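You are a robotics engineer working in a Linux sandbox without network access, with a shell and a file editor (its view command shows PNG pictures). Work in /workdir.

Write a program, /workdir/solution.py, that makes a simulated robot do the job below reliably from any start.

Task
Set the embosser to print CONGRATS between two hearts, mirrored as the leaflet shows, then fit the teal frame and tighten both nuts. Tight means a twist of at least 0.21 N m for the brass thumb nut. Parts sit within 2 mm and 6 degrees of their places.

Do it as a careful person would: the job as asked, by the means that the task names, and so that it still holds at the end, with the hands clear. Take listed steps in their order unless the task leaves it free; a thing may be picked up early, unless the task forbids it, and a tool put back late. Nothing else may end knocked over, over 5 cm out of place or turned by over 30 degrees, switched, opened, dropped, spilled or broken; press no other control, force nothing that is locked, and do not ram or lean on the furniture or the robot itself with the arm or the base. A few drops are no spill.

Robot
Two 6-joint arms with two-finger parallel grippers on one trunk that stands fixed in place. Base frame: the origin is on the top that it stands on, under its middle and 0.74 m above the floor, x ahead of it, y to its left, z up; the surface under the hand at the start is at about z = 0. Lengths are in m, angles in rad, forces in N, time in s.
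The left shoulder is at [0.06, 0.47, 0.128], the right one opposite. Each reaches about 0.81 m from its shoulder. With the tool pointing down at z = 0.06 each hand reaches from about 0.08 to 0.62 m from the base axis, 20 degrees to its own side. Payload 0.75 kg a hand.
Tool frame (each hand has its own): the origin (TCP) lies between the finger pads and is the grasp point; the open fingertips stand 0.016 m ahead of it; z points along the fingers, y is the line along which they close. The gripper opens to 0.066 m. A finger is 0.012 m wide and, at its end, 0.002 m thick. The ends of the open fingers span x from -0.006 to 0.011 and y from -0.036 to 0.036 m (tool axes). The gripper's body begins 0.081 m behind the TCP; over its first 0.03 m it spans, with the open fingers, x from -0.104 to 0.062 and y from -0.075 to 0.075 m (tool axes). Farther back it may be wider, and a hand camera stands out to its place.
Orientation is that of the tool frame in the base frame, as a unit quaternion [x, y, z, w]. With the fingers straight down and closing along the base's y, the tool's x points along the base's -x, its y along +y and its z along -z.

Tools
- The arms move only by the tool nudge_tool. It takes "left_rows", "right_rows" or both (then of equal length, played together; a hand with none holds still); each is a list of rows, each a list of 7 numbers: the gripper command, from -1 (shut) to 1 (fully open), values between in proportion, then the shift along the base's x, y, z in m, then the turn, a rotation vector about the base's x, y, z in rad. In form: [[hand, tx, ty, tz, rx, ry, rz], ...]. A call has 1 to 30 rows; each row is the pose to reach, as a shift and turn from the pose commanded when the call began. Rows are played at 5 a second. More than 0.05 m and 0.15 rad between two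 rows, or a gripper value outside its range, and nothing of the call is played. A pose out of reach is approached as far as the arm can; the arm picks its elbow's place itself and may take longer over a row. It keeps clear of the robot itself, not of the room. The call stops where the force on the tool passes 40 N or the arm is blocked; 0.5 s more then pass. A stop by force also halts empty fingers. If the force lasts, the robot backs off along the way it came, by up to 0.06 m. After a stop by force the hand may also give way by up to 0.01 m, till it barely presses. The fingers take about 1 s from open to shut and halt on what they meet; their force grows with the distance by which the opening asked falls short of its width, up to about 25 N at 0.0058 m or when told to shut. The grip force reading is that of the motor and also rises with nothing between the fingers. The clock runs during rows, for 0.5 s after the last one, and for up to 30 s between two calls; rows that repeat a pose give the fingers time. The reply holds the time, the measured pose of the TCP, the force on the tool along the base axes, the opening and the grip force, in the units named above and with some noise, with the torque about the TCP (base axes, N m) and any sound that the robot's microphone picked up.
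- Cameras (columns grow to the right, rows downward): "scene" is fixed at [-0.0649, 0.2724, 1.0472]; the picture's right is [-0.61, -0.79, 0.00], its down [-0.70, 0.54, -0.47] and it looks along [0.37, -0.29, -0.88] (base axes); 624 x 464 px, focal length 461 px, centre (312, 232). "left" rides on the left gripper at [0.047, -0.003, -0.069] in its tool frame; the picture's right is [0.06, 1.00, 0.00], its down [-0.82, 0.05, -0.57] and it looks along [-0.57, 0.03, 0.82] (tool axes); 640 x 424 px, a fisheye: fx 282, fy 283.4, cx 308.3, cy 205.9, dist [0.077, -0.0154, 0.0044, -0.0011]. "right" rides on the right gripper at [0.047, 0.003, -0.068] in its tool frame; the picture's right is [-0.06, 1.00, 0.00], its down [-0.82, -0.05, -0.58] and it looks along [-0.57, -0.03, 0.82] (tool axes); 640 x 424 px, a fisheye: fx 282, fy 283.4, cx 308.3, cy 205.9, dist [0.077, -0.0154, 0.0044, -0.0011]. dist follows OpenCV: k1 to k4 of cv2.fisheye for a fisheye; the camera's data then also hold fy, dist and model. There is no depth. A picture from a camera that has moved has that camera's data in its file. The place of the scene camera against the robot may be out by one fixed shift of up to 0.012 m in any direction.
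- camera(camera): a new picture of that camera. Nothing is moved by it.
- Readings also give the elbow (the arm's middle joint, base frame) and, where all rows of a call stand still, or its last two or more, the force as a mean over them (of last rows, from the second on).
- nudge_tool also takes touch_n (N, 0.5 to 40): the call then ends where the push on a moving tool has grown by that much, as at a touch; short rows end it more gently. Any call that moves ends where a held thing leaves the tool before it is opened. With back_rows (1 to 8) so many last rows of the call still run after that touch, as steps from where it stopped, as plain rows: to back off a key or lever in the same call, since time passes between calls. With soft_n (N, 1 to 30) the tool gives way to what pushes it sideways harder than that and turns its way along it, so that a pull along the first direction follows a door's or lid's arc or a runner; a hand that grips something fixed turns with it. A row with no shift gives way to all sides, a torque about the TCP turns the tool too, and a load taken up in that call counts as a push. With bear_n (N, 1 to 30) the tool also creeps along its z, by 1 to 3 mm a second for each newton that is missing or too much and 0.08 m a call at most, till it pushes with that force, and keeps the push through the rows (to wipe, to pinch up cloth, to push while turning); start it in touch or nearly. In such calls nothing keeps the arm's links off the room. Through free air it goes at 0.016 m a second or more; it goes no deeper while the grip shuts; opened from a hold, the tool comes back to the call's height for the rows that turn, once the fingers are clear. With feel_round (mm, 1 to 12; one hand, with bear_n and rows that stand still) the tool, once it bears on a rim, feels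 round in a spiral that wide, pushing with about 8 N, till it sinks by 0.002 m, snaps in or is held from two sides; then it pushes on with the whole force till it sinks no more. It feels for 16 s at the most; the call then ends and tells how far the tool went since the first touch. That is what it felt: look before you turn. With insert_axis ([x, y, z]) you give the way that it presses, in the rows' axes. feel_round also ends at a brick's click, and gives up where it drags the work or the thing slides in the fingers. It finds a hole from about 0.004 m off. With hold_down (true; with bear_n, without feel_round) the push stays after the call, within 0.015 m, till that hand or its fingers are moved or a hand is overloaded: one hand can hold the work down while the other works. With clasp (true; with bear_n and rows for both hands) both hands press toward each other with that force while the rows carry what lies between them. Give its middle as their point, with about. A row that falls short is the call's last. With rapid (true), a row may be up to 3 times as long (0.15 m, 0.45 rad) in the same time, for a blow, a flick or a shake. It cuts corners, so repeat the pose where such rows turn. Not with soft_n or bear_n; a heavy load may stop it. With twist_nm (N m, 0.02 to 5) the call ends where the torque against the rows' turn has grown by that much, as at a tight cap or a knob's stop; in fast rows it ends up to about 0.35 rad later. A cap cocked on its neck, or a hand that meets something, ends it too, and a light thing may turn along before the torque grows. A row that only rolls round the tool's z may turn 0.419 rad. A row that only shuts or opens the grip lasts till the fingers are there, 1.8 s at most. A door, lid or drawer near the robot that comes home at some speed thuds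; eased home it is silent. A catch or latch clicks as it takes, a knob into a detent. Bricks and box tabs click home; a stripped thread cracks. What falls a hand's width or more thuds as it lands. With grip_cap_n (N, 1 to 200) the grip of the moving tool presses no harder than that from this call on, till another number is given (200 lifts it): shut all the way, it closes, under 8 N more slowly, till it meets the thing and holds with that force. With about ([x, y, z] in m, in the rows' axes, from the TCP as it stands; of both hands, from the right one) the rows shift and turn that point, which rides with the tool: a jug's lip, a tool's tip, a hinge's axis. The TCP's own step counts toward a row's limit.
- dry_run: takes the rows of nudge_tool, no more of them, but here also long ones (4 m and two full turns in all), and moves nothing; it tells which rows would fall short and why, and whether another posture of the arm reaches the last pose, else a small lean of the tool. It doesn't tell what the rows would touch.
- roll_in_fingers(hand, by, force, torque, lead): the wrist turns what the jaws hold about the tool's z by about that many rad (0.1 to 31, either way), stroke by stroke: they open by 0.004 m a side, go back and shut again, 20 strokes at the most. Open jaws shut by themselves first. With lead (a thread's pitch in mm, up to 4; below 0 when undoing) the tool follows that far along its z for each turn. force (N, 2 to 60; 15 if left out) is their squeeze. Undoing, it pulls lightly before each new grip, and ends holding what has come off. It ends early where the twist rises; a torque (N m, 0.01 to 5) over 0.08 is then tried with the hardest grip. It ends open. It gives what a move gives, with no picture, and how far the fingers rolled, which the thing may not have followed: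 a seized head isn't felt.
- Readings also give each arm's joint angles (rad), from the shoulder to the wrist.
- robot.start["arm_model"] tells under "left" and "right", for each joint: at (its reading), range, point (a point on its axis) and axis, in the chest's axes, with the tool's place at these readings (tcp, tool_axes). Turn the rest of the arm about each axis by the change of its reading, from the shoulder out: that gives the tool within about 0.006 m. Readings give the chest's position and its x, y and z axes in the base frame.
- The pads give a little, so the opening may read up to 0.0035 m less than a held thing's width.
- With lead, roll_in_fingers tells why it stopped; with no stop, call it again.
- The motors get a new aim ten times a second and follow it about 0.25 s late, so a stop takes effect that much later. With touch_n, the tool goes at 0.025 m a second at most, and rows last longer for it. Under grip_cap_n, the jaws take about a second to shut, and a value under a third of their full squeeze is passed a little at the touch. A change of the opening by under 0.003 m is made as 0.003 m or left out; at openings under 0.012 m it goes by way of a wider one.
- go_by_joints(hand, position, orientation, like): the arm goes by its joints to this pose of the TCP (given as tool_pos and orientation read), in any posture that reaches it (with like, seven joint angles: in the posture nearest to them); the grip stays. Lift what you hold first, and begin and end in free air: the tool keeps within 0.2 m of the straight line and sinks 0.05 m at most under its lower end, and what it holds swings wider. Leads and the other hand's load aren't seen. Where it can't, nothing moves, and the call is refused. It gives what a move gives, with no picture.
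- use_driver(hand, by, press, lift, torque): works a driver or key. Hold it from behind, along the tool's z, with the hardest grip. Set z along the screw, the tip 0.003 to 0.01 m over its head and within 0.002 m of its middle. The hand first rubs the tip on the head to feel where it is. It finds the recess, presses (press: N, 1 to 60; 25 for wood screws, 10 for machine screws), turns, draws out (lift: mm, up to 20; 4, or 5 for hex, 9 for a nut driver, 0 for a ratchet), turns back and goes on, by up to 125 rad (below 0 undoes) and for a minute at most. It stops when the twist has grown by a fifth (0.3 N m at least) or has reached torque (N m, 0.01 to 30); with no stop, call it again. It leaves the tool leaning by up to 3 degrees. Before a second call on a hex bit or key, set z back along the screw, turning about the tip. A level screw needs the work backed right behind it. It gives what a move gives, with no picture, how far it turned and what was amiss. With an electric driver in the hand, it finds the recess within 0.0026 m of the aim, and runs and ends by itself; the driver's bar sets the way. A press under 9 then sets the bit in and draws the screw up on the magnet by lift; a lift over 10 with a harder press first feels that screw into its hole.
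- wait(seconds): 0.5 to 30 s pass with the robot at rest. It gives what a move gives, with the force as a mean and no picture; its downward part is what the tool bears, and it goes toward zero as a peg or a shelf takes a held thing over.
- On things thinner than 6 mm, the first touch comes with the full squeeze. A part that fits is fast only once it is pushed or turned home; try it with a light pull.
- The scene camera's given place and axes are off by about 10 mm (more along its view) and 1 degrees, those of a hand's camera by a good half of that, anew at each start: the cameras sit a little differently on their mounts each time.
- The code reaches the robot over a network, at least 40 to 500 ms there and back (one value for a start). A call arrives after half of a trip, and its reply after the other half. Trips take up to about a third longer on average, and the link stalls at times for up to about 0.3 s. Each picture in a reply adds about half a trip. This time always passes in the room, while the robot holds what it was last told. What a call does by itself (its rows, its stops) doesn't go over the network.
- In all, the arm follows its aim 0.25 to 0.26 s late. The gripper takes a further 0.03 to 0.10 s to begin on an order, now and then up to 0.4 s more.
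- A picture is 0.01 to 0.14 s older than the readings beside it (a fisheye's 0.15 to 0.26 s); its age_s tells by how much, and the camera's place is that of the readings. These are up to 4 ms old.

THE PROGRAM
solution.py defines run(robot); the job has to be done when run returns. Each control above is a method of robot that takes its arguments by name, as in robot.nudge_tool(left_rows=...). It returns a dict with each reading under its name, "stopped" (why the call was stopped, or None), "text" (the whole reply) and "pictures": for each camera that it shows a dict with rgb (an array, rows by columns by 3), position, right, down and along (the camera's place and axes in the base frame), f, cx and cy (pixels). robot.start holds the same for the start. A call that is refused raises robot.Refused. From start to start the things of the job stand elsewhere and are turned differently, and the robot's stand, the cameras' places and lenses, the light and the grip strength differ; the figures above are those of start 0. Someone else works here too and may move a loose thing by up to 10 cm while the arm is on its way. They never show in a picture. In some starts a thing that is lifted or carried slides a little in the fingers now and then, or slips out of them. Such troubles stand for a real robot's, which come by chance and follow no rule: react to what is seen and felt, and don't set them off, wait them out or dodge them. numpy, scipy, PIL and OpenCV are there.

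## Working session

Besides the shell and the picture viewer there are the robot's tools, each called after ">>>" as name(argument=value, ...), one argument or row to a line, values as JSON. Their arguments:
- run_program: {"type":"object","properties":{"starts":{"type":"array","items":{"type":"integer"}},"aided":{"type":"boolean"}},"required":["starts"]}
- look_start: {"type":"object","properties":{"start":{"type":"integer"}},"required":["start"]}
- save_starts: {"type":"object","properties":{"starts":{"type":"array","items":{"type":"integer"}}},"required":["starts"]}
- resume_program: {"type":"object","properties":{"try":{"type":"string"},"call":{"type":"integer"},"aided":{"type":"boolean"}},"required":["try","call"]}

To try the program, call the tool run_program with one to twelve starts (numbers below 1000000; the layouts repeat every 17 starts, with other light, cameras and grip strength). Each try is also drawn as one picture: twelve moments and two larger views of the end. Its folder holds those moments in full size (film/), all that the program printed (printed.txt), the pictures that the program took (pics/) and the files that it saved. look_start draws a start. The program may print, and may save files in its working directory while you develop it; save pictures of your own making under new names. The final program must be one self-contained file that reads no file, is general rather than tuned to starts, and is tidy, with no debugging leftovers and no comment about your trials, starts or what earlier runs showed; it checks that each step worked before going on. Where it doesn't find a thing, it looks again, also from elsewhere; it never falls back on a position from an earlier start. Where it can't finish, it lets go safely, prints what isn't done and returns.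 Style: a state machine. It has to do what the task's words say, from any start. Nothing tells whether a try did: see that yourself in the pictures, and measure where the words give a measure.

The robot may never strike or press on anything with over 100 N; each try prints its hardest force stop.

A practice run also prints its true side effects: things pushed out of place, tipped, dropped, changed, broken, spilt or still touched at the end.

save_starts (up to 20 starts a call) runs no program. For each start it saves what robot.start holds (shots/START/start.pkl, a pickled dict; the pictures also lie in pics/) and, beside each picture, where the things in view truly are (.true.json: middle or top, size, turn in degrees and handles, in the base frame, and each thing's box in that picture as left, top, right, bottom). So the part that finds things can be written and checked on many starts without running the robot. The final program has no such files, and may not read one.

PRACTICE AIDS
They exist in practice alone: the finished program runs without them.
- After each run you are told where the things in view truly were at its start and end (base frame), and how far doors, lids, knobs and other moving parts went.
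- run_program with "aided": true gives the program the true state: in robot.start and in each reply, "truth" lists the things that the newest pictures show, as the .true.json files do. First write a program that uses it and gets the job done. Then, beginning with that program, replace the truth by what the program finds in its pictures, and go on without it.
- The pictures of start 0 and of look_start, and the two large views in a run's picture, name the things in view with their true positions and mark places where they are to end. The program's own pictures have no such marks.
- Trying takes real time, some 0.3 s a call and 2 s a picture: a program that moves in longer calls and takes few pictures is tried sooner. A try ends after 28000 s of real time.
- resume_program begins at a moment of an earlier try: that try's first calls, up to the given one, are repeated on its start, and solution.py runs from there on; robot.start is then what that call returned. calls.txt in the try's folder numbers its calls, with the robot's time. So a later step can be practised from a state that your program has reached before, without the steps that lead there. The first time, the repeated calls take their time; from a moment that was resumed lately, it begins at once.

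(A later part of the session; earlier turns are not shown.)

```bash
cd /workdir; cat src/c_parts.py src/d_belief.py
```

```text
# ---------------------------------------------------------------- the shapes of the parts

WORD = "♥CONGRATS♥"                     # mirrored: it runs from the robot's right to its left
RAIL_TOP, POCKET_FLOOR, POCKET_PITCH = 20 * MM, 13.6 * MM, 20.97 * MM
STUD_X, STUD_TOP = 143 * MM, 42 * MM
FRAME_HEIGHT, NUT_HEIGHT = 10 * MM, 18 * MM
LETTER_FOOT, LETTER_TOP = 23.9 * MM, 26 * MM
PAGE_LEAN = 34 * DEG
BODY, GLYPH, BORE = 1, 2, 3             # tags of outline points


def mm(*values):
    return np.array(values, float) * MM


TILE_BOXES = [(mm(-8.8, -9.5, 0), mm(8.8, 9.5, 23.1)), (mm(-8.8, -13.7, 0), mm(8.8, 13.7, 5.6))]


def pocket(index):
    return shift((4.5 - index) * POCKET_PITCH, 0, POCKET_FLOOR)


def rail_outline():
    rail = Outline([(mm(-162, -28, 0), mm(162, 28, 13))] + [(mm(x - 3, -3, 20), mm(x + 3, 3, 41)) for x in (-143, 143)])
    for s in (-1, 1):
        for a, b, out in (((-161.6, s * 27.5), (161.6, s * 27.5), s * Y_AXIS),
                          ((s * 161.6, -27.5), (s * 161.6, 27.5), s * X_AXIS)):
            rail.line(mm(*a, 20), mm(*b, 20), 5 * MM, -out, tag=BODY)
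        for index in range(len(WORD)):
            x = pocket(index)[0, 3] / MM
            rail.line(mm(x - 9.8, s * 14.45, 20), mm(x + 9.8, s * 14.45, 20), 5 * MM, s * Y_AXIS, -s * Y_AXIS)
            rail.line(mm(x + s * 9.8, -14.45, 20), mm(x + s * 9.8, 14.45, 20), 5 * MM, s * X_AXIS,
                      0.15 * UP - s * X_AXIS)
        rail.circle((s * STUD_X, 0, STUD_TOP), 2.15 * MM, 8, 0)
    return rail


def frame_outline():
    frame = Outline([(mm(-160, -22, 1.5), mm(160, -10.6, 10)), (mm(-160, 10.6, 1.5), mm(160, 22, 10)),
                     (mm(-160, -22, 1.5), mm(-106, 22, 10)), (mm(106, -22, 1.5), mm(160, 22, 10))])
    for s in (-1, 1):
        for a, b, out, pitch in (((-160, s * 21.9), (160, s * 21.9), s * Y_AXIS, 7),
                               ((s * 160, -21.9), (s * 160, 21.9), s * X_AXIS, 4),
                               ((-106, s * 10.55), (106, s * 10.55), -s * Y_AXIS, 7),
                               ((s * 106, -10.55), (s * 106, 10.55), -s * X_AXIS, 4)):
            frame.line(mm(*a, 10), mm(*b, 10), pitch * MM, -out, -out, "teal", BODY)
            frame.line(mm(*a, 10), mm(*b, 10), pitch * MM, -out, out - 0.1 * UP, "light", BODY)
        frame.circle((s * STUD_X, 0, FRAME_HEIGHT), 3.3 * MM, 10, 1, tag=BORE)
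    return frame


def nut_outline():
    nut = Outline([(mm(-9.5, -9.5, 0), mm(9.5, 9.5, 18))])
    angles = np.arange(36) * 10 * DEG
    out = np.stack([np.cos(angles), np.sin(angles), 0 * angles], 1)
    along = np.cross(UP, out)
    nut.add(13.9 * MM * out + NUT_HEIGHT * UP, along, -out, 0.15 * UP - out, "gold", BODY)
    nut.add(13.7 * MM * out + NUT_HEIGHT * UP, along, -out, out - 0.15 * UP, "light")
    nut.add(13.9 * MM * out + 6 * MM * UP, along, -out, out, "gold", BODY)
    nut.circle(NUT_HEIGHT * UP, 3.9 * MM, 14, 1, tag=BORE)
    return nut


def leaflet_outline():
    page = pose(rot(X_AXIS * (math.pi / 2 - PAGE_LEAN)))
    sheet = Outline([(mm(-210, 0, -2), mm(210, 320, 0))])
    sheet.line(mm(-210, 2, 0), mm(210, 2, 0), 8 * MM, Y_AXIS, tag=BODY)
    for s in (-1, 1):
        sheet.line(mm(s * 210, 2, 0), mm(s * 210, 200, 0), 8 * MM, -s * X_AXIS)
    return Outline().joined(sheet, page)


def finger_outline(opening):
    edges = (((-0.5, 0.1, 14), (-21, 5.8, -42.4), -X_AXIS, 2.5), ((1.5, 0, 15.7), (10, 0, 15.8), UP, 1.4),
             ((8.5, 5.5, -29.3), (10.7, 6.7, -40.8), -X_AXIS, 2), ((11.7, 6.8, -43.5), (18.2, 7.4, -50.3), -X_AXIS, 1.6),
             ((19.1, 7.7, -55.6), (12.1, 7.2, -55.9), UP, 1.4), ((9.5, 1.8, 16.6), (18.6, 21.8, -28.9), X_AXIS, 2.1))
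    fingers = Outline()
    for s in (-1, 1):
        for a, b, rising, pitch in edges:
            a, b = [(mm(*end) + opening / 2 * Y_AXIS) * (1, s, 1) for end in (a, b)]
            fingers.line(a, b, pitch * MM, rising, trim=0)
    return fingers


def finger_hulls(opening):
    """Corner points of convex pieces that cover the fingers, in the tool frame."""
    pieces = (((-0.5, 0, 16), (10, 2, 16), (19, 22, -29), (-21, 6, -42)),
              ((19, 22, -29), (28, 35, -50), (28, 8, -50), (21, 6, -37), (-21, 6, -42), (-23, 7, -58), (25, 9, -65)))
    return [(mm(*piece) + opening / 2 * Y_AXIS) * (1, s, 1) for piece in pieces for s in (-1, 1)]


def arc(x, y, a, b, first, last):
    angles = np.linspace(first, last, 40) * DEG
    return list(zip(x + a * np.cos(angles), y + b * np.sin(angles)))


def bowl(width, bottom):
    return [(-4, -6), (-4, 6)] + arc(0.8, (6 + bottom) / 2, width, (6 - bottom) / 2, 90, -90) + [(-4, bottom)]


HEART = arc(3.55, 2.77, 3.55, 3.55, -46, 172) + arc(-3.55, 2.77, 3.55, 3.55, 8, 226) + [(0, -5.7)]
STROKES = {                             # middle lines in mm, as the letters print
    "♥": [],
    "A": [[(-5, -6), (0, 5.9), (5, -6)], [(-3.5, -2.6), (3.5, -2.6)]],
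    "C": [arc(0.4, 0, 5.2, 6, 45, 315)],
    "E": [[(4, 6), (-4, 6), (-4, -6), (4, -6)], [(-4, 0), (3, 0)]],
    "G": [arc(0, 0, 4.9, 5.9, 52, 348) + [(0.8, -1.25)]],
    "N": [[(-4.5, -6), (-4.5, 6), (4.5, -6), (4.5, 6)]],
    "O": [arc(0, 0, 5, 6, 0, 360)],
    "P": [bowl(3.4, -0.8)],
    "R": [bowl(3.2, -0.4), [(0, -0.4), (4.5, -6)]],
    "S": [arc(0, 3, 4.2, 3, 30, 270) + arc(0, -3, 4.2, 3, 90, -150)],
    "T": [[(-4.9, 6), (4.9, 6)], [(0, 6), (0, -5.9)]],
}
SAME_UPSIDE_DOWN = "NOS"


class Glyph:
    """The raised, mirrored letter of a tile: as a drawing, and as an outline together with the tile's body."""

    SIZE, CELL = 240, 0.1 * MM
    PATCH = np.stack([*np.meshgrid(*[np.linspace(-9.3, 9.3, 32) * MM] * 2), np.zeros((32, 32))], -1)

    def __init__(self, letter):
        self.letter = letter
        ink = np.zeros((self.SIZE, self.SIZE), np.uint8)

        def cells(points):
            return np.round((mm(*points) * (-1, 1) / self.CELL + self.SIZE / 2) * 16).astype(np.int32)

        cv2.polylines(ink, [cells(stroke) for stroke in STROKES[letter]], False, 1, 22, shift=4)
        if letter == "♥":
            cv2.fillPoly(ink, [cells(HEART)], 1, shift=4)
        self.ink = ink.astype(np.float32)
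        self.soft = cv2.GaussianBlur(self.ink, (0, 0), 8)
        self.middle = np.r_[(np.argwhere(ink).mean(0)[::-1] - self.SIZE / 2) * self.CELL, 0]
        self.outline = self._body()
        rise = np.gradient(cv2.GaussianBlur(self.ink, (0, 0), 3))
        for contour in cv2.findContours(ink, cv2.RETR_LIST, cv2.CHAIN_APPROX_NONE)[0]:
            for z, every, facing in ((LETTER_TOP, 11, (1, 1, 0.15)), (LETTER_FOOT, 26, (-1, -1, 0))):
                u, v = contour[::every, 0].T
                inward = unit(np.stack([rise[1][v, u], rise[0][v, u], 0.0 * u], 1))
                points = np.stack([u - self.SIZE / 2, v - self.SIZE / 2, 0 * u], 1) * self.CELL + z * UP
                self.outline.add(points, np.cross(UP, inward), inward, (inward + UP) * facing, "red", GLYPH)

    @staticmethod
    def _body():
        body = Outline(TILE_BOXES)
        (x, y, top), (_, foot, rim) = TILE_BOXES[0][1], TILE_BOXES[1][1]
        for s in (-1, 1):
            edges = [((-x, s * y, top), (x, s * y, top)), ((s * x, -y, top), (s * x, y, top)),
                     ((-x, s * foot, rim), (x, s * foot, rim)), ((-x, s * foot, 0), (x, s * foot, 0)),
                     ((s * x, -foot, 0), (s * x, foot, 0))]
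            edges += [((s * x, t * y, rim), (s * x, t * y, top)) for t in (-1, 1)]
            for a, b in edges:
                body.line(a, b, 2.2 * MM, tag=BODY)
        return body

    def drawn(self, points):
        cells = (points[..., :2] / self.CELL + self.SIZE / 2).astype(np.float32)
        return cv2.remap(self.soft, cells[..., 0], cells[..., 1], cv2.INTER_LINEAR)

    def likeness(self, photo, T):
        """Correlation between the picture and this letter on a tile with the pose T in the camera."""
        points = self.PATCH + LETTER_TOP * UP
        ray = points - inv(T)[:3, 3]
        ray /= np.maximum(-ray[..., 2:], 1e-3)
        drawing = np.max([self.drawn(points + ray * depth) for depth in mm(0, 1.1, 2.2)], 0)
        return float(standard(drawing) @ standard(photo.sample("red", photo.lens.project(apply(T, points)))))


def standard(patch):
    return unit(patch.ravel() - patch.mean())


# ---------------------------------------------------------------- what is known of every pose

class Belief:
    """A Kalman filter over the arms' joint errors, the cameras' mounts and the poses of the things."""

    def __init__(self):
        self.cov = np.zeros((0, 0))
        self.members = []

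    def enrol(self, member, cov):
        member.slot = slice(len(self.cov), len(self.cov) + len(cov))
        self.cov = np.pad(self.cov, (0, len(cov)))
        self.cov[member.slot, member.slot] = cov
        self.members.append(member)

    def fade(self, slot, keep, cov):
        """Keeps a share of what is known of some states, and adds doubt to them."""
        self.cov[slot] *= keep
        self.cov[:, slot] *= keep
        self.cov[slot, slot] += cov

    def expect(self, thing, camera):
        """The thing's pose in the camera, and how it depends on the states."""
        T = thing.pose()
        return inv(camera.pose()) @ T, adjoint(inv(T)) @ (thing.sensitivity() - camera.sensitivity())

    def absorb(self, thing, camera, fit):
        trust = min(1.0, 50 / max(fit.count, 1))
        info, pull = trust * fit.info, trust * fit.pull
        back = adjoint(inv(fit.T))
        noise = back @ spread(*mm(0.08, 0.08, 0.08), 0.0007, 0.0007, 0.0007) @ back.T
        applied = np.zeros(len(self.cov))
        for _ in range(3):
            T, H = self.expect(thing, camera)
            cross = self.cov @ H.T
            gain = cross @ np.linalg.inv(np.eye(6) + info @ (noise + H @ cross))
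            change = gain @ (pull + info @ (pose_to_step(inv(T) @ fit.T) + H @ applied))
            for member in self.members:
                member.correct((change - applied)[member.slot])
            applied = change
        self.cov -= gain @ info @ cross.T
        self.cov = (self.cov + self.cov.T) / 2


class Thing:
    """Something rigid, placed relative to its carrier: the table (None), another thing or an arm."""

    def __init__(self, belief, kind, outline, local, cov, carrier=None):
        self.belief, self.kind, self.outline = belief, kind, outline
        self.local, self.carrier = local, carrier
        self.quality = 0.0
        belief.enrol(self, cov)

    def pose(self):
        return self.local if self.carrier is None else self.carrier.pose() @ self.local

    def position(self):
        return self.pose()[:3, 3]

    def boxes(self):
        return moved_boxes(self.outline.boxes, self.pose())

    def sensitivity(self):
        S = np.zeros((6, len(self.belief.cov))) if self.carrier is None else self.carrier.sensitivity()
        S[:, self.slot] = adjoint(self.pose())
        return S

    def correct(self, step):
        self.local = self.local @ step_to_pose(step)

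    def put(self, T, cov, carrier=None):
        """Forgets where it was: it is now at about T in the base frame, and rides on the carrier."""
        self.local, self.carrier = (T if carrier is None else inv(carrier.pose()) @ T), carrier
        self.belief.fade(self.slot, 0, cov)

    def doubt(self, cov):
        self.belief.fade(self.slot, 1, cov)


def on_table(shift_sigma, turn_sigma):
    return spread(shift_sigma, shift_sigma, 0.1 * MM, 0.001, 0.001, turn_sigma)


def anyhow(shift_sigma, turn_sigma):
    return spread(*[shift_sigma] * 3, *[turn_sigma] * 3)
```

```bash
cd /workdir; cat src/e_arm.py
```

```text
# ---------------------------------------------------------------- the arms

DOWN = pose(np.diag([-1.0, 1.0, -1.0]))     # the tool pointing down, its camera towards the robot
FULL_OPENING = 66 * MM


class Interrupted(Exception):
    """A move was stopped or fell far short."""


class Drive:
    """How an arm's joints trail their aims: by a sag under gravity, and by a play against the way they go.

    It is learnt from move to move, together with the offset between the true aim and the one reckoned here.
    """

    SAG = np.diag([0, 0.065, 0.029, 0.02, 0.03, 0]) + np.diag([0, -0.037, 0, 0, 0], 1)
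    PLAY = np.array([4.6, 10.5, 7.6, 2.2, 1.7, 5.5]) * 1e-3
    SCATTER = np.array([1.2, 2.0, 1.5, 2.0, 2.2, 2.5]) * 1e-3
    WANDER = 0.75 * MM

    def __init__(self):
        self.bias, self.play = np.zeros(6), self.PLAY.copy()
        self.cov = spread(*mm(3, 3, 3), 0.008, 0.008, 0.008, *self.SCATTER, *self.PLAY / 6)

    def lead(self, J, way=0):
        return self.SAG @ J[2] + self.bias + way * self.play

    def doubt_aim(self, sigma):
        self.cov[:6], self.cov[:, :6] = 0, 0
        self.cov[:6, :6] = anyhow(sigma, 3 * sigma)

    def learn(self, T, J, lag, way, travel):
        """Takes the lag after a free move; gives the change that the reckoned aim needs."""
        self.cov[6:12, 6:12] += spread(*self.SCATTER / 3) * min(0.02 + travel, 1)
        offset = np.linalg.solve(J, np.block([[np.eye(3), np.zeros((3, 3))], [np.zeros((3, 3)), T[:3, :3]]]))
        moved = way != 0
        H = np.hstack([offset, np.eye(6), np.diag(way)])[moved]
        noise = spread(*self.SCATTER[moved]) + self.WANDER ** 2 * H[:, :3] @ H[:, :3].T
        gain = self.cov @ H.T @ np.linalg.inv(H @ self.cov @ H.T + noise)
        change = gain @ (lag - self.lead(J, way))[moved]
        self.cov -= gain @ H @ self.cov
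        self.bias += change[6:12]
        self.play += change[12:]
        return -offset @ change[:6]


class Arm:
    """One arm. Its true joint angles are the read ones plus an error that the cameras measure."""

    JOINTS = [0, 1, 3, 4, 5, 6]
    SHOULDER, WRIST = [1], [3, 4, 5]
    WOBBLE = np.array([0.7, 0.9, 1.2, 2.0, 2.0, 2.0]) * 1e-3
    STRAIGHT_ELBOW = 0.5

    def __init__(self, robot, side, belief):
        self.robot, self.side, self.belief = robot, side, belief
        start, model = robot.start, robot.start["arm_model"][side]
        chest = pose(orthonormal(start["chest axes"]), start["chest position"])
        self.home = np.array(model["at"])[self.JOINTS]
        self.limits = np.array(model["range"])[self.JOINTS].T
        self.points = apply(chest, np.array(model["point"])[self.JOINTS])
        self.axes = unit(np.array(model["axis"])[self.JOINTS] @ chest[:3, :3].T)
        self.home_pose = chest @ pose(orthonormal(model["tool_axes"]), model["tcp"])
        self.shoulder = self.points[1]

        self.error = np.zeros(12)           # a lasting part, and a part that changes with the posture
        belief.enrol(self, spread(*np.array([1.2, 1.2, 1.5, 3, 3, 4]) * DEG, *self.WOBBLE))
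        picture = start["pictures"][side]
        self.lens = Lens(picture)
        given = pose(orthonormal([picture["right"], picture["down"], picture["along"]]), picture["position"])
        self.camera = Thing(belief, "camera", None, inv(self.home_pose) @ given,
                            spread(*mm(4, 4, 7), 0.01, 0.01, 0.01), self)

        self.q = self.home.copy()
        self.opening, self.grip = start[f"{side}_opening"], 1.0
        self.drive = Drive()
        self.aim = self.q + self.drive.lead(self.jacobian(self.q)[1])

    # -- kinematics

    def chain(self, q):
        """The tool's pose, and the twist that each joint gives it."""
        R, p, twists = np.eye(3), np.zeros(3), np.zeros((2, 6, 3))
        for i, (axis, point, turn) in enumerate(zip(self.axes, self.points, q - self.home)):
            twists[0, i], twists[1, i] = R @ point + p, R @ axis
            R = R @ rot(axis * turn)
            p = twists[0, i] - R @ point
        return pose(R, p) @ self.home_pose, np.vstack([np.cross(twists[0], twists[1]).T, twists[1].T])

    def tool_at(self, q):
        return self.chain(q + self.error[:6] + self.error[6:])[0]

    def pose(self):
        return self.tool_at(self.q)

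    def sensitivity(self):
        S = np.zeros((6, len(self.belief.cov)))
        S[:, self.slot] = np.tile(self.chain(self.q + self.error[:6] + self.error[6:])[1], 2)
        return S

    def correct(self, step):
        self.error += step

    def jacobian(self, q):
        T, twists = self.chain(q)
        return T, adjoint(shift(*-T[:3, 3])) @ twists

    def _miss(self, q, T):
        now, J = self.jacobian(q)
        return gap(now, T), J

    def solve(self, T, near=None, roll_slack=0.0):
        """Joint readings that put the true tool at T, or None. The last joint may stop short by roll_slack."""
        error = self.error[:6] + self.error[6:]
        if near is None:
            way = T[:3, 3] - self.shoulder
            q = np.array([math.atan2(way[1], way[0]) * self.axes[0, 2], 0.2, 1.4, 0, 1.5, 0])
            q[5] = rotvec(self.chain(q)[0][:3, :3].T @ T[:3, :3])[2] * np.sign(self.axes[5] @ self.home_pose[:3, 2])
        else:
            q = near + error
        for _ in range(20):
            miss, J = self._miss(q, T)
            if np.abs(miss).max() < 1e-5:
                break
            step = np.linalg.solve(J.T @ J + 1e-6 * np.eye(6), J.T @ miss)
            q = q + step / max(1.0, np.abs(step).max() / 0.4)
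        else:
            return None
        q = q - error
        if near is None:
            q[5] = wrap(q[5])
        allowed = q.clip(self.limits[0] + 0.06, self.limits[1] - 0.06)
        if q[2] < self.STRAIGHT_ELBOW or np.any(np.abs(q - allowed) > [0, 0, 0, 0, 0, roll_slack]):
            return None
        return allowed

    def fine_step(self, now, goal):
        """The turns of shoulder and wrist that take a held pose to the goal's place and heading,
        and the shift and turn that the wrist contributes."""
        J = (adjoint(shift(*-now[:3, 3])) @ self.sensitivity()[:, self.slot])[[0, 1, 2, 5], :6]
        step = np.zeros(6)
        step[self.SHOULDER + self.WRIST] = np.linalg.solve(J[:, self.SHOULDER + self.WRIST], gap(now, goal)[[0, 1, 2, 5]])
        return step, J[:, self.WRIST] @ step[self.WRIST]

    # -- readings

    def read(self, reply):
        """Takes the joint angles that agree best with the read ones and with the read pose of the tool."""
        side = self.side
        q = np.array(reply[f"{side}_joint angles"])[self.JOINTS]
        miss, J = self._miss(q, pose(Rotation.from_quat(reply[f"{side}_orientation"]).as_matrix(),
                                     reply[f"{side}_tool_pos"]))
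        weighted = J.T / np.square([0.1 * MM, 0.0008]).repeat(3)
        q = q + np.linalg.solve(weighted @ J + np.eye(6) / 0.0007 ** 2, weighted @ miss)
        travel = np.abs(q - self.q) @ [1, 1, 1, 1, 1, 0.3]
        keep = math.exp(-travel / 0.5 - min(travel, 0.02))
        self.error[6:] *= keep
        self.belief.fade(slice(self.slot.start + 6, self.slot.stop), keep, (1 - keep ** 2) * spread(*self.WOBBLE))
        self.q, self.opening = q, reply[f"{side}_opening"]
        return reply

    def snap(self):
        return self.robot.camera(camera=self.side)["pictures"][self.side]["rgb"]

    # -- moves

    def lose_aim(self):
        """After a stop, or a move of the robot's own, the aim is only known to be near the joints."""
        self.aim = self.q.copy()
        self.drive.doubt_aim(4 * MM)

    def _play(self, aims, **options):
        base, rows = self.chain(self.aim)[0], []
        for aim in aims:
            rows.append([self.grip, *gap(base, self.chain(aim)[0]).tolist()])
        reply = self.read(self.robot.nudge_tool(**{f"{self.side}_rows": rows}, **options))
        self.aim = aims[-1].copy()
        if reply["stopped"] or np.abs(self.aim - self.q).max() > 0.15:
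            self.lose_aim()
            raise Interrupted(reply["stopped"] or f"the {self.side} arm fell short")
        return reply

    def _drive(self, aims):
        steps = []
        for a, b in zip([self.aim] + aims, aims):
            step = gap(self.chain(a)[0], self.chain(b)[0])
            count = math.ceil(max(np.linalg.norm(step[:3]) / 0.045, np.linalg.norm(step[3:]) / 0.135, 1))
            steps += list(np.linspace(a, b, count + 1)[1:])
        steps += steps[-1:]
        for first in range(0, len(steps), 30):
            self._play(steps[first:first + 30])

    def _paced(self, knots, speed):
        """Joint angles along the knots, one for each row, easing in and out."""
        steps = [gap(self.chain(a)[0], self.chain(b)[0]) for a, b in zip(knots, knots[1:])]
        along = np.cumsum([0] + [max(np.linalg.norm(step[:3]) / (0.2 * speed), np.linalg.norm(step[3:]) / 0.11, 1e-6)
                                 for step in steps])
        count = math.ceil(along[-1] + min(4.0, 2 * along[-1]))
        pace = np.minimum(np.minimum(np.arange(1, count + 1) / 3, (np.arange(count, 0, -1) / 4) ** 1.5), 1)
        return np.stack([np.interp(np.cumsum(pace) / pace.sum() * along[-1], along, joint)
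                         for joint in np.transpose(knots)], 1)

    def follow(self, legs, speed=0.12, touching=False):
        """Goes through the legs, each a list of joint angles that leads on from the one before."""
        before, start, place, way, aims = self.q, self.q, self.q, np.zeros(6), []
        for leg in legs:
            for q in self._paced([start, *leg], speed):
                driven = np.abs(q - place) > 0.0015
                way, place = np.where(driven, np.sign(q - place), way), np.where(driven, q, place)
                aims.append((q + self.drive.lead(self.jacobian(q)[1], way)).clip(*self.limits))
            start = leg[-1]
        if aims:
            self._drive(aims)
        if aims and not touching:
            travel = np.abs(self.q - before)
            self.aim += self.drive.learn(*self.jacobian(self.q), self.aim - self.q, way * (travel > 0.004), travel.sum())

    def turn_joints(self, step, joints):
        """Turns only the given joints. The others are aimed at the middle of their play, where they stay put.
        A joint leaps as it breaks loose, so a short turn takes a run-up."""
        way = np.zeros(6)
        way[joints] = np.sign(step[joints]) * (np.abs(step[joints]) > 0.0016)
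        start = self.q + self.drive.lead(self.jacobian(self.q)[1], way)
        goal = start + step * (way != 0)
        short = (way != 0) & (np.abs(step) < 0.006) & np.isin(range(6), self.WRIST)
        start = np.where(short, goal - way * (0.01 + 2 * self.drive.play), start)
        self._drive([start] * (1 + short.any()) + [start + share * (goal - start) for share in (0.4, 0.75, 1)])

    def straight(self, q_from, T, roll_slack=0.2):
        """A leg on which the tool goes straight to T, or None."""
        start = self.tool_at(q_from)
        step = gap(start, T)
        count = math.ceil(max(np.linalg.norm(step[:3]) / 0.015, np.linalg.norm(step[3:]) / 0.2, 1))
        leg = [q_from]
        for share in np.arange(1, count + 1) / count:
            leg.append(self.solve(pose(rot(step[3:] * share) @ start[:3, :3], start[:3, 3] + step[:3] * share),
                                  leg[-1], roll_slack))
            if leg[-1] is None:
                return None
        return leg[1:]

    def glide(self, T, speed=0.05, touching=False):
        leg = self.straight(self.q, T)
        if leg is None:
            raise Interrupted(f"the {self.side} arm cannot reach")
        self.follow([leg], speed, touching)

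    def settle(self, T, within, tries=3):
        for _ in range(tries):
            self.glide(T)
            if np.linalg.norm(gap(self.pose(), T)[:3]) < within:
                break

    def set_opening(self, opening):
        self.grip = float(np.clip(2 * opening / FULL_OPENING - 1, -1, 1))
        self._play([self.aim] * 2)

    def roll(self, **how):
        """Turns what the jaws hold, stroke by stroke. It ends with open jaws."""
        reply = self.read(self.robot.roll_in_fingers(hand=self.side, **how))
        self.grip = 2 * self.opening / FULL_OPENING - 1
        self.lose_aim()
        return reply
```

```bash
cd /workdir; cat src/f_scene.py src/g_plan.py
```

```text
# ---------------------------------------------------------------- finding things

TABLE = np.array([[0.0, -0.7], [0.66, 0.32]])       # the part of the top that is searched
SLIDE = spread(*mm(0.5, 0.2, 2), 0.004, 0.008, 0.004)       # how a thing may move between the fingers


def corners(box):
    B, lo, hi = box
    return apply(B, list(itertools.product(*zip(lo, hi))))


class View:
    """A picture of a hand camera, with that hand's fingers masked out."""

    def __init__(self, arm, rgb):
        self.arm, self.photo = arm, Photo(rgb, arm.lens)
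        hulls = [apply(arm.pose(), hull) for hull in finger_hulls(arm.opening)]
        self.fingers = self.silhouette(hulls, 2)
        self.photo.clear &= ~self.fingers
        self.seen, self.attempts = set(), {}

    def misses(self, thing):
        """Whether the thing should have shown clearly, and did not."""
        fit = self.attempts.get(thing)
        return thing not in self.seen and fit is not None and len(fit.error) > 80 and fit.share < 0.4

    def eye(self):
        return self.arm.camera.position()

    def pixels(self, points):
        return self.arm.lens.project(apply(inv(self.arm.camera.pose()), points))

    def silhouette(self, hulls, margin):
        mask = np.zeros(self.arm.lens.shape, np.uint8)
        for hull in hulls:
            dense = np.linspace(hull[:, None], hull[None], 8).reshape(-1, 3)
            cv2.fillConvexPoly(mask, cv2.convexHull(np.round(self.pixels(dense)).astype(np.int32)), 1)
        return cv2.dilate(mask, np.ones((2 * margin + 1,) * 2, np.uint8)) > 0

    def sharpness(self, points):
        """Pixels to the millimetre on a level surface, along its foreshortened way."""
        way = self.eye() - points
        return self.arm.lens.f[0] * MM * way[..., 2] / np.sum(way ** 2, -1)

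    def on_level(self, rays, z):
        rays = rays @ self.arm.camera.pose()[:3, :3].T
        eye = self.eye()
        return eye + rays * ((z - eye[2]) / np.minimum(rays[..., 2:], -0.05))

    def blobs(self, channel, threshold, skip=None):
        """For each patch of colour: the rays of its core, and whether all of it is in sight."""
        value = cv2.GaussianBlur(self.photo.channels[channel], (0, 0), 0.8)
        clear = self.photo.clear if skip is None else self.photo.clear & ~skip
        inner = cv2.erode(clear.astype(np.uint8), np.ones((3, 3), np.uint8), borderValue=0) > 0
        count, labels, stats, _ = cv2.connectedComponentsWithStats(((value > threshold) & clear).astype(np.uint8))
        for label in np.flatnonzero(stats[1:, 4] > 25) + 1:
            u, v, w, h = stats[label, :4]
            window = np.s_[v:v + h, u:u + w]
            core = labels[window] == label
            core &= value[window] > 0.45 * np.percentile(value[window][core], 90)
            yield self.arm.lens.grid[window][core], bool(inner[window][core].all())

    def sweep(self, outline, low, high, yaws, cell):
        """The poses on the table, between two corners, at which the outline best agrees with the picture."""
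        rows = outline.rows[outline.rows[:, 6:8].any(1)]
        pad = math.ceil(np.linalg.norm(rows[:, :2], axis=1).max() / cell) + 1
        nx, ny = np.ceil(np.subtract(high, low) / cell).astype(int)
        grid = (np.moveaxis(np.mgrid[-pad:nx + pad, -pad:ny + pad, :1], 0, -1)[:, :, 0]) * cell + np.r_[low, 0]
        heights, slopes = rows[:, 2].round(2), {}
        for z in np.unique(heights):
            uv = self.pixels(grid + z * UP)
            slope = np.array(np.gradient(cv2.GaussianBlur(self.photo.sample("light", uv), (0, 0), 0.7)))
            slopes[z] = slope / (np.hypot(*slope) + 0.03) * self.photo.shows(uv)
        found = []
        for yaw in yaws:
            R, score = rot(UP * yaw), np.zeros((nx, ny), np.float32)
            for row, z in zip(rows, heights):
                i, j = np.round((R @ row[:3])[:2] / cell).astype(int) + pad
                rising, part = unit((R @ row[6:9])[:2]), slopes[z][:, i:i + nx, j:j + ny]
                score += rising[0] * part[0] + rising[1] * part[1]
            i, j = np.unravel_index(score.argmax(), score.shape)
            found.append((score[i, j], flat(low[0] + i * cell, low[1] + j * cell, yaw)))
        return [T for _, T in sorted(found, key=lambda entry: -entry[0])]


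def extent(points):
    """Middle, short side, long side and the long side's direction of the rectangle round some points."""
    middle, sides, angle = cv2.minAreaRect((points[:, :2] / MM).astype(np.float32))
    return mm(*middle), min(sides) * MM, max(sides) * MM, (angle + 90 * (sides[1] > sides[0])) * DEG


def across_the_table(T):
    """The same pose of a symmetric bar, with its x axis to the robot's right."""
    return T if T[1, 0] < 0 else T @ flat(0, 0, math.pi)


class Scene:
    """The things on the table, as the hand cameras have seen them."""

    YAWS = np.arange(48) * 7.5 * DEG

    def __init__(self, robot):
        self.belief = Belief()
        self.arms = [Arm(robot, side, self.belief) for side in ("right", "left")]
        self.glyphs = {letter: Glyph(letter) for letter in STROKES}
        self.templates = np.array([[standard(glyph.drawn(1.15 * Glyph.PATCH @ rot(UP * yaw) + glyph.middle))
                                    for yaw in self.YAWS] for glyph in self.glyphs.values()])
        self.nut_outline = nut_outline()
        self.rail = self.frame = self.leaflet = None
        self.parts = []                     # tiles and nuts
        self.clutter = []                   # boxes round other things that may stand tall
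        for arm in self.arms:
            self.measure_mount(arm, robot.start["pictures"][arm.side]["rgb"])

    def things(self):
        return [thing for thing in (self.rail, self.frame, self.leaflet, *self.parts) if thing]

    def loose(self):
        return [part for part in self.parts if part.carrier is None]

    def forget(self, thing):
        """The thing is not where it was believed to be."""
        if thing in self.parts:
            self.parts.remove(thing)
        thing.put(flat(*thing.position()[:2], yaw_of(thing.pose())), on_table(0.01, 0.05))

    # -- following known things

    def measure_mount(self, arm, rgb):
        fingers = Thing(self.belief, "fingers", finger_outline(arm.opening), np.eye(4), anyhow(0.2 * MM, 0.002), arm)
        T, H = self.belief.expect(fingers, arm.camera)
        fit = fit_outline(Photo(rgb, arm.lens), fingers.outline, T, H @ self.belief.cov @ H.T, starts=500)
        if fit and fit.share > 0.5:
            self.belief.absorb(fingers, arm.camera, fit)

    def blockers(self, view, T, but=None):
        """The boxes of other things that may hide something at T, in its axes."""
        if but is not None and but.carrier is view.arm:
            return []
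        near = [thing for thing in self.things() if thing is not but and
                (thing not in self.parts or but not in self.parts or
                 np.linalg.norm(thing.position() - T[:3, 3]) < 0.12)]
        return moved_boxes([box for thing in near if thing is not self.rail for box in thing.boxes()], inv(T))

    def fit(self, view, thing, extra=0.0, starts=40):
        T, H = self.belief.expect(thing, view.arm.camera)
        cov = 2 * H @ self.belief.cov @ H.T + anyhow(0.15 * MM, 0.001) + extra
        return fit_outline(view.photo, thing.outline, T, cov, self.blockers(view, thing.pose(), thing), starts=starts)

    def track(self, view, thing, stray=0.0, share=0.55, count=30):
        """Measures a thing near where it is believed to be, from where it may have strayed; gives the fit, if any."""
        fit = view.attempts[thing] = self.fit(view, thing, stray, 80)
        if not fit or fit.share < share or fit.count < count:
            return None
        T, H = self.belief.expect(thing, view.arm.camera)
        surprise = pose_to_step(inv(T) @ fit.T)
        if surprise @ np.linalg.solve(H @ self.belief.cov @ H.T + anyhow(0.15 * MM, 0.003), surprise) > 25:
            thing.doubt(stray)
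        self.belief.absorb(thing, view.arm.camera, fit)
        view.seen.add(thing)
        return fit

    def observe(self, arm):
        """Takes a picture and brings everything that it shows up to date."""
        view = View(arm, arm.snap())
        for thing in self.things():
            if thing.carrier in self.arms:
                thing.doubt(SLIDE / 40)
                if not self.track(view, thing, SLIDE, share=0.62):
                    self.track(view, thing, 4 * SLIDE + anyhow(1.5 * MM, 0.05), share=0.62)
            elif thing in (self.rail, self.frame):
                self.track(view, thing, on_table(2 * MM, 0.01))
            elif thing.carrier and view.sharpness(thing.position()) > 1:
                thing.doubt(on_table(0.05 * MM, 0.002))
                self.track(view, thing, on_table(0.5 * MM, 0.02), share=0.62, count=20)
        if self.rail:
            self.find_parts(view)
        return view

    def _best_of(self, view, thing, guesses, cov, share, count):
        """Puts the thing at the guess that fits best, if any fits well."""
        before, fits = thing.pose(), []
        for guess in guesses:
            thing.put(guess, cov)
            fits.append((self.fit(view, thing, starts=300), guess))
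        fits = [(fit, guess) for fit, guess in fits if fit and fit.share > share and fit.count > count]
        if not fits:
            thing.put(before, cov)
            return False
        fit, guess = max(fits, key=lambda entry: entry[0].count * entry[0].share)
        thing.put(guess, 4 * cov)
        self.belief.absorb(thing, view.arm.camera, fit)
        self.track(view, thing)
        return True

    # -- finding the large things

    def find_frame(self, view):
        guesses = []
        for rays, whole in view.blobs("teal", 0.3):
            middle, width, length, yaw = extent(view.on_level(rays, FRAME_HEIGHT))
            if 0.03 < width < 0.085 and 0.22 < length < 0.42:
                slack = 0 if whole else max(0.32 - length, 0) / 2
                guesses += [across_the_table(flat(*middle, yaw) @ shift(x)) for x in {-slack, 0, slack}]
        frame = self.frame or Thing(self.belief, "frame", frame_outline(), np.eye(4), np.eye(6))
        if self._best_of(view, frame, guesses, on_table(0.02, 0.06), 0.65, 80):
            self.frame = frame
            return True
        return False

    def find_rail(self, view):
        rail = self.rail or Thing(self.belief, "rail", rail_outline(), np.eye(4), np.eye(6))
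        best = view.sweep(rail.outline, (0.1, -0.5), (0.58, 0.2), np.arange(-120, -59, 2) * DEG, 2 * MM)[0]
        guesses = [best @ shift(k * POCKET_PITCH) for k in (-1, 0, 1)]
        if self._best_of(view, rail, guesses, on_table(3 * MM, 0.02), 0.65, 100):
            self.rail = rail
            return True
        return False

    def find_leaflet(self, view):
        leaflet = self.leaflet or Thing(self.belief, "leaflet", leaflet_outline(), np.eye(4), np.eye(6))
        behind = max(self.rail.position()[0], self.frame.position()[0]) + 0.025
        best = view.sweep(leaflet.outline, (behind, -0.45), (behind + 0.15, 0.15), np.arange(-102, -77, 2) * DEG, 4 * MM)
        if self._best_of(view, leaflet, best[:1], spread(*mm(8, 4, 1), 0.03, 0.002, 0.02), 0.6, 45):
            self.leaflet = leaflet

    # -- finding tiles and nuts

    def _try_pose(self, view, outline, T, turn_sigma):
        """Fits a part that stands at about T; gives the fit and the pose that it finds."""
        camera = view.arm.camera.pose()
        reach = np.linalg.norm(T[:3, 3] - camera[:3, 3])
        cov = spread(*np.array([0.008, 0.008, 0.005]) * (reach + 0.08), 0.006, 0.006, turn_sigma)
        near = [box for thing in self.parts if 0.015 < np.linalg.norm(thing.position() - T[:3, 3]) < 0.07
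                for box in thing.boxes()]
        fit = fit_outline(view.photo, outline, inv(camera) @ T, cov, moved_boxes(near, inv(T)), starts=12)
        return fit, fit and camera @ fit.T

    def _read_tile(self, view, points, z):
        middle = points.mean(0)
        scores = self.templates @ standard(view.photo.sample("red", view.pixels(middle + 1.15 * Glyph.PATCH)))
        best = None
        for index in np.argsort(-scores.max(1))[:3]:
            if scores[index].max() < max(0.55, scores.max() - 0.1):
                break
            glyph = list(self.glyphs.values())[index]
            guess = flat(*middle[:2], self.YAWS[scores[index].argmax()], z) @ shift(*-glyph.middle)
            fit, T = self._try_pose(view, glyph.outline, guess, 0.12)
            if fit and glyph.letter == "O":
                fit, T = max((self._try_pose(view, glyph.outline, guess @ flat(0, 0, turn * DEG), 0.15)
                              for turn in range(0, 180, 22)), key=lambda entry: entry[0].count if entry[0] else 0)
            if fit and fit.share_of(BODY) > 0.3:
                likeness = glyph.likeness(view.photo, fit.T)
                if likeness > 0.75 and (best is None or likeness > best[0]):
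                    best = likeness, glyph.letter, glyph.outline, fit, T
        return best

    def _read_nut(self, view, points, z):
        middle = extent(points)[0]
        fit, T = self._try_pose(view, self.nut_outline, flat(*middle, 0, z), 0.001)
        if fit and fit.share_of(BODY) > 0.6 and fit.share_of(BORE) > 0.5:
            return fit.share, "nut", self.nut_outline, fit, T
        return None

    def _supports(self, view, ray, height):
        """The heights at which a part that is seen along this ray may stand."""
        heights = [0.0]
        for thing, top, half in ((self.rail, RAIL_TOP, mm(165, 32)), (self.frame, FRAME_HEIGHT, mm(163, 26))):
            if thing and thing.carrier not in self.arms:
                z = thing.position()[2] + top
                if np.all(np.abs(apply(inv(thing.pose()), view.on_level(ray, z + height))[:2]) < half):
                    heights += [z, POCKET_FLOOR] if thing is self.rail else [z]
        return heights

    def _in_plain_sight(self, view, points, but=None):
        boxes = [box for thing in self.things() if thing is not but for box in thing.boxes()] + self.clutter
        return view.photo.shows(view.pixels(points)) & ~hidden(points, view.eye(), boxes, 2 * MM)

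    def find_parts(self, view):
        """Updates the loose tiles and nuts from a picture: new ones, moved ones and ones that have gone."""
        skip = view.silhouette([corners(box) for thing in self.things() if thing.carrier or thing is self.leaflet
                                for box in thing.boxes() if thing is not self.frame or thing.carrier is view.arm], 2)
        unseen = self.loose()
        for channel, threshold, height, (least, most), read in (("red", 0.16, 25.3 * MM, mm(7, 26), self._read_tile),
                                                               ("gold", 0.45, 12 * MM, mm(20, 48), self._read_nut)):
            for rays, whole in view.blobs(channel, threshold, skip):
                sightings = []
                for z in self._supports(view, rays.mean(0), height):
                    points = view.on_level(rays, z + height)
                    _, width, length, _ = extent(points)
                    sharpness = view.sharpness(points.mean(0))
                    if whole and least < width and length < most and sharpness > 0.6:
                        sightings.append(read(view, points, z))
                sightings = [sighting for sighting in sightings if sighting]
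                if sightings:
                    part = self._note(view, *max(sightings, key=lambda entry: entry[0] + entry[3].share))
                    unseen = [other for other in unseen if other is not part]
        for part in unseen:
            rim = corners((part.pose(), mm(-14, -14, 18), mm(14, 14, 27)))
            if view.sharpness(part.position()) > max(0.8, 0.7 * part.quality) and \
                    self._in_plain_sight(view, rim, part).all():
                self.parts.remove(part)

    def _note(self, view, score, kind, outline, fit, T):
        quality = score * view.sharpness(T[:3, 3])
        known = [part for part in self.loose() if np.linalg.norm((part.position() - T[:3, 3])[:2]) < 0.014]
        part = known[0] if known else Thing(self.belief, kind, outline, T, np.eye(6))
        if not known:
            self.parts.append(part)
        period = 1e-3 if kind == "nut" else math.pi if kind in SAME_UPSIDE_DOWN else 2 * math.pi
        turn = yaw_of(inv(part.pose()) @ T)
        part.local = part.local @ flat(0, 0, round(turn / period) * period)
        step = pose_to_step(inv(part.pose()) @ T)
        same = known and part.kind == kind and abs(step[5]) < 0.25
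        if same and np.linalg.norm(step[:3]) < 2 * MM + 2 * MM / min(quality, part.quality):
            part.doubt(on_table(0.3 * MM, 0.02))
        elif quality > min(0.85 * part.quality, 1.2) or same:
            part.kind, part.outline, part.quality = kind, outline, 0.0
            z = T[2, 3] if T[2, 3] > 5 * MM else 0.0
            part.put(flat(*T[:2, 3], yaw_of(T), z), on_table(0.01, 0.2) + spread(0, 0, z / 10, 0, 0, 0))
        else:
            return part
        view.seen.add(part)
        part.quality = max(part.quality, quality)
        self.belief.absorb(part, view.arm.camera, fit)
        return part

    def find_clutter(self, view):
        skip = view.silhouette([corners(box) for box in self.leaflet.boxes()], 4) if self.leaflet else None
        for rays, _ in view.blobs("gold", 0.33, skip):
            points = view.on_level(rays, 0.03)
            points = points[(view.eye()[2] - 0.03 > 0.65 * np.linalg.norm(points - view.eye(), axis=1)) &
                            np.all((points[:, :2] > TABLE[0]) & (points[:, :2] < TABLE[1]), 1)]
            if len(points) > 50:
                middle, width, length, yaw = extent(points)
                if width > 0.04 and length > 0.06:
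                    self.clutter.append((flat(*middle, yaw), np.array([-length / 2, -width / 2, 0]),
                                         np.array([length / 2, width / 2, 0.115])))


# ---------------------------------------------------------------- keeping clear

PAGE = pose(rot(X_AXIS * (math.pi / 2 - PAGE_LEAN + 0.05)))
SOLID = {
    "rail": [(np.eye(4), mm(-162, -28, 0), mm(162, 28, 20))] +
            [(np.eye(4), mm(x - 4, -4, 0), mm(x + 4, 4, 42)) for x in (-143, 143)],
    "frame": [(np.eye(4), mm(-160, -22, 0), mm(160, 22, 10))],
    "nut": [(flat(0, 0, turn), mm(-13, -8, 0), mm(13, 8, 18)) for turn in np.arange(4) * math.pi / 4],
    # with the leaflet go the wall behind it and the leaflets of the next workplaces
    "leaflet": [(PAGE, mm(a, -30, -150), mm(b, 315, 0)) for a, b in ((-213, 213), (420, 950), (-950, -420))] +
               [(np.eye(4), mm(-1200, 185, 0), mm(1200, 500, 900))],
}
TILE_SOLID = [(np.eye(4), mm(-8.8, -9.5, 0), mm(8.8, 9.5, 26)), (np.eye(4), *TILE_BOXES[1])]
HAND_SOLID = [(np.eye(4), mm(-104, -75, -260), mm(62, 75, -81)), (np.eye(4), mm(-25, -60, -81), mm(62, 60, -40)),
              (np.eye(4), mm(-21, -45, -40), mm(19, 45, 16))]


def hand_points(opening):
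    """Points on the skin of the fingers, the camera and the gripper's body, in the tool frame."""
    points = [np.linspace(hull, np.roll(hull, 1, 0), 7).reshape(-1, 3) for hull in finger_hulls(opening)]
    for xs, ys, zs in (((35, 62), (-15, 15), (-55,)), ((-35, 0, 35), range(-75, 76, 25), (-81, -115)),
                       ((-104, -70, 62), (-35, 0, 35), (-81, -115)), ((-50, 50), (-50, 50), (-160, -210))):
        points.append(mm(*itertools.product(xs, ys, zs)))
    return np.vstack(points)


def leaning(towards, angle):
    """The turn that leans a downward tool so that it points that far towards a level direction."""
    return pose(rot(np.cross(unit([*towards[:2], 0]), UP) * angle))


class Room:
    """The boxes that a hand, and what it holds, has to keep clear of. Alone: the other hand will be out of the way."""

    def __init__(self, scene, arm, but=(), alone=False):
        boxes = [(np.eye(4), mm(-48, -48, 0), mm(48, 48, 95)), (np.eye(4), mm(-45, -30, 0), mm(25, 45, 600))]
        for other in scene.arms:
            for turn in (0, math.pi / 4):
                base = flat(*other.shoulder[:2], turn)
                boxes += [(base, mm(-95, -40, 0), mm(95, 40, 20)), (base, mm(-40, -95, 0), mm(40, 95, 20)),
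                          (base, mm(-45, -45, 0), mm(45, 45, 200))]
            if other is not arm and not alone:
                boxes += moved_boxes(HAND_SOLID, other.pose())
        held = [thing for thing in scene.things() if thing.carrier is arm]
        for thing in scene.things():
            if thing not in held and thing not in but:
                boxes += moved_boxes(SOLID.get(thing.kind, TILE_SOLID), thing.pose())
        boxes += scene.clutter
        self.arm = arm
        self.back = np.array([inv(B) for B, _, _ in boxes])
        self.middle = np.array([(lo + hi) / 2 for _, lo, hi in boxes])
        self.half = np.array([(hi - lo) / 2 for _, lo, hi in boxes])
        self.load = np.zeros((0, 3))
        for thing in held:
            for box in moved_boxes(SOLID.get(thing.kind, TILE_SOLID), thing.local):
                ends = corners(box)
                self.load = np.vstack([self.load, *np.linspace(ends[:4], ends[4:], 40 if thing is scene.frame else 2)])

    def distances(self, points):
        local = np.einsum("bij,nj->bni", self.back[:, :3, :3], points) + self.back[:, None, :3, 3]
        beyond = np.abs(local - self.middle[:, None]) - self.half[:, None]
        return (np.linalg.norm(np.maximum(beyond, 0), axis=2) + np.minimum(beyond.max(2), 0)).min(0)

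    def clearance(self, poses, opening, floor=-0.02):
        """The least distance of the hand and its load from the boxes, and from a level floor."""
        skin = np.vstack([hand_points(opening), self.load])
        return min(min(self.distances(points).min(), points[:, 2].min() - floor)
                   for points in (apply(T, skin) for T in poses))

    def lifted(self, q, rise, pull=0.0):
        """The joints with the tool raised, and drawn towards the shoulder; at full stretch the shoulder alone lifts."""
        T = self.arm.tool_at(q)
        way = (T[:3, 3] - self.arm.shoulder) * (1, 1, 0)
        pull = min(pull, max(np.linalg.norm(way) - 0.2, 0))
        raised = self.arm.solve(shift(*(rise * UP - pull * unit(way))) @ T, q, 0.2)
        if raised is None:
            turn = np.array([0, rise / np.linalg.norm(way), 0, 0, 0, 0])
            raised = max(q + turn, q - turn, key=lambda joints: self.arm.tool_at(joints)[2, 3])
        return raised

    def route(self, goal, opening):
        """Legs from where the arm is to the goal: the lowest way that stays well clear."""
        arm, best = self.arm, None
        ends = [arm.tool_at(q) for q in (arm.q, goal)]
        enough = min(0.012, self.clearance(ends, opening, LETTER_TOP) - 0.001)
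        lowest = min(T[2, 3] for T in ends)
        for level, pull in itertools.product(lowest + np.array([0, 0.02, 0.045, 0.08, 0.13, 0.2]), (0, 0.07, 0.15)):
            up, over = [self.lifted(q, max(level - T[2, 3], 0), pull) for q, T in zip((arm.q, goal), ends)]
            stations = [arm.q, up, over, goal]
            path = [q for a, b in zip(stations, stations[1:])
                    for q in np.linspace(a, b, 2 + int(np.abs(b - a) @ [25, 25, 20, 10, 10, 5]))[1:]]
            clearance = self.clearance([arm.tool_at(q) for q in path], opening, LETTER_TOP)
            if best is None or clearance > best[0] + 0.002:
                best = clearance, stations
            if clearance >= enough:
                break
        stations = best[1]
        return [list(np.linspace(a, b, 5)[1:]) for a, b in zip(stations, stations[1:]) if np.abs(b - a).max() > 1e-4]

    def vantage(self, target, distance, yaws):
        """Joints at which the camera sees the target above the fingertips, as nearly from above as can be."""
        arm = self.arm
        sight = unit([-math.sin(12 * DEG), 0, math.cos(12 * DEG)])
        for farther, lean, yaw in itertools.product((1, 1.2, 1.45), np.arange(0, 41, 10) * DEG, yaws):
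            T = leaning(target - arm.shoulder, lean) @ flat(0, 0, yaw) @ DOWN @ pose(rot(Y_AXIS * 8 * DEG))
            T[:3, 3] = target - T[:3, :3] @ (arm.camera.local[:3, 3] + sight * distance * farther)
            q = arm.solve(T)
            if q is not None and np.linalg.norm((T[:3, 3] - arm.shoulder)[:2]) > 0.16 and \
                    self.clearance([T], FULL_OPENING) > 0.025:
                return q
        return None
```

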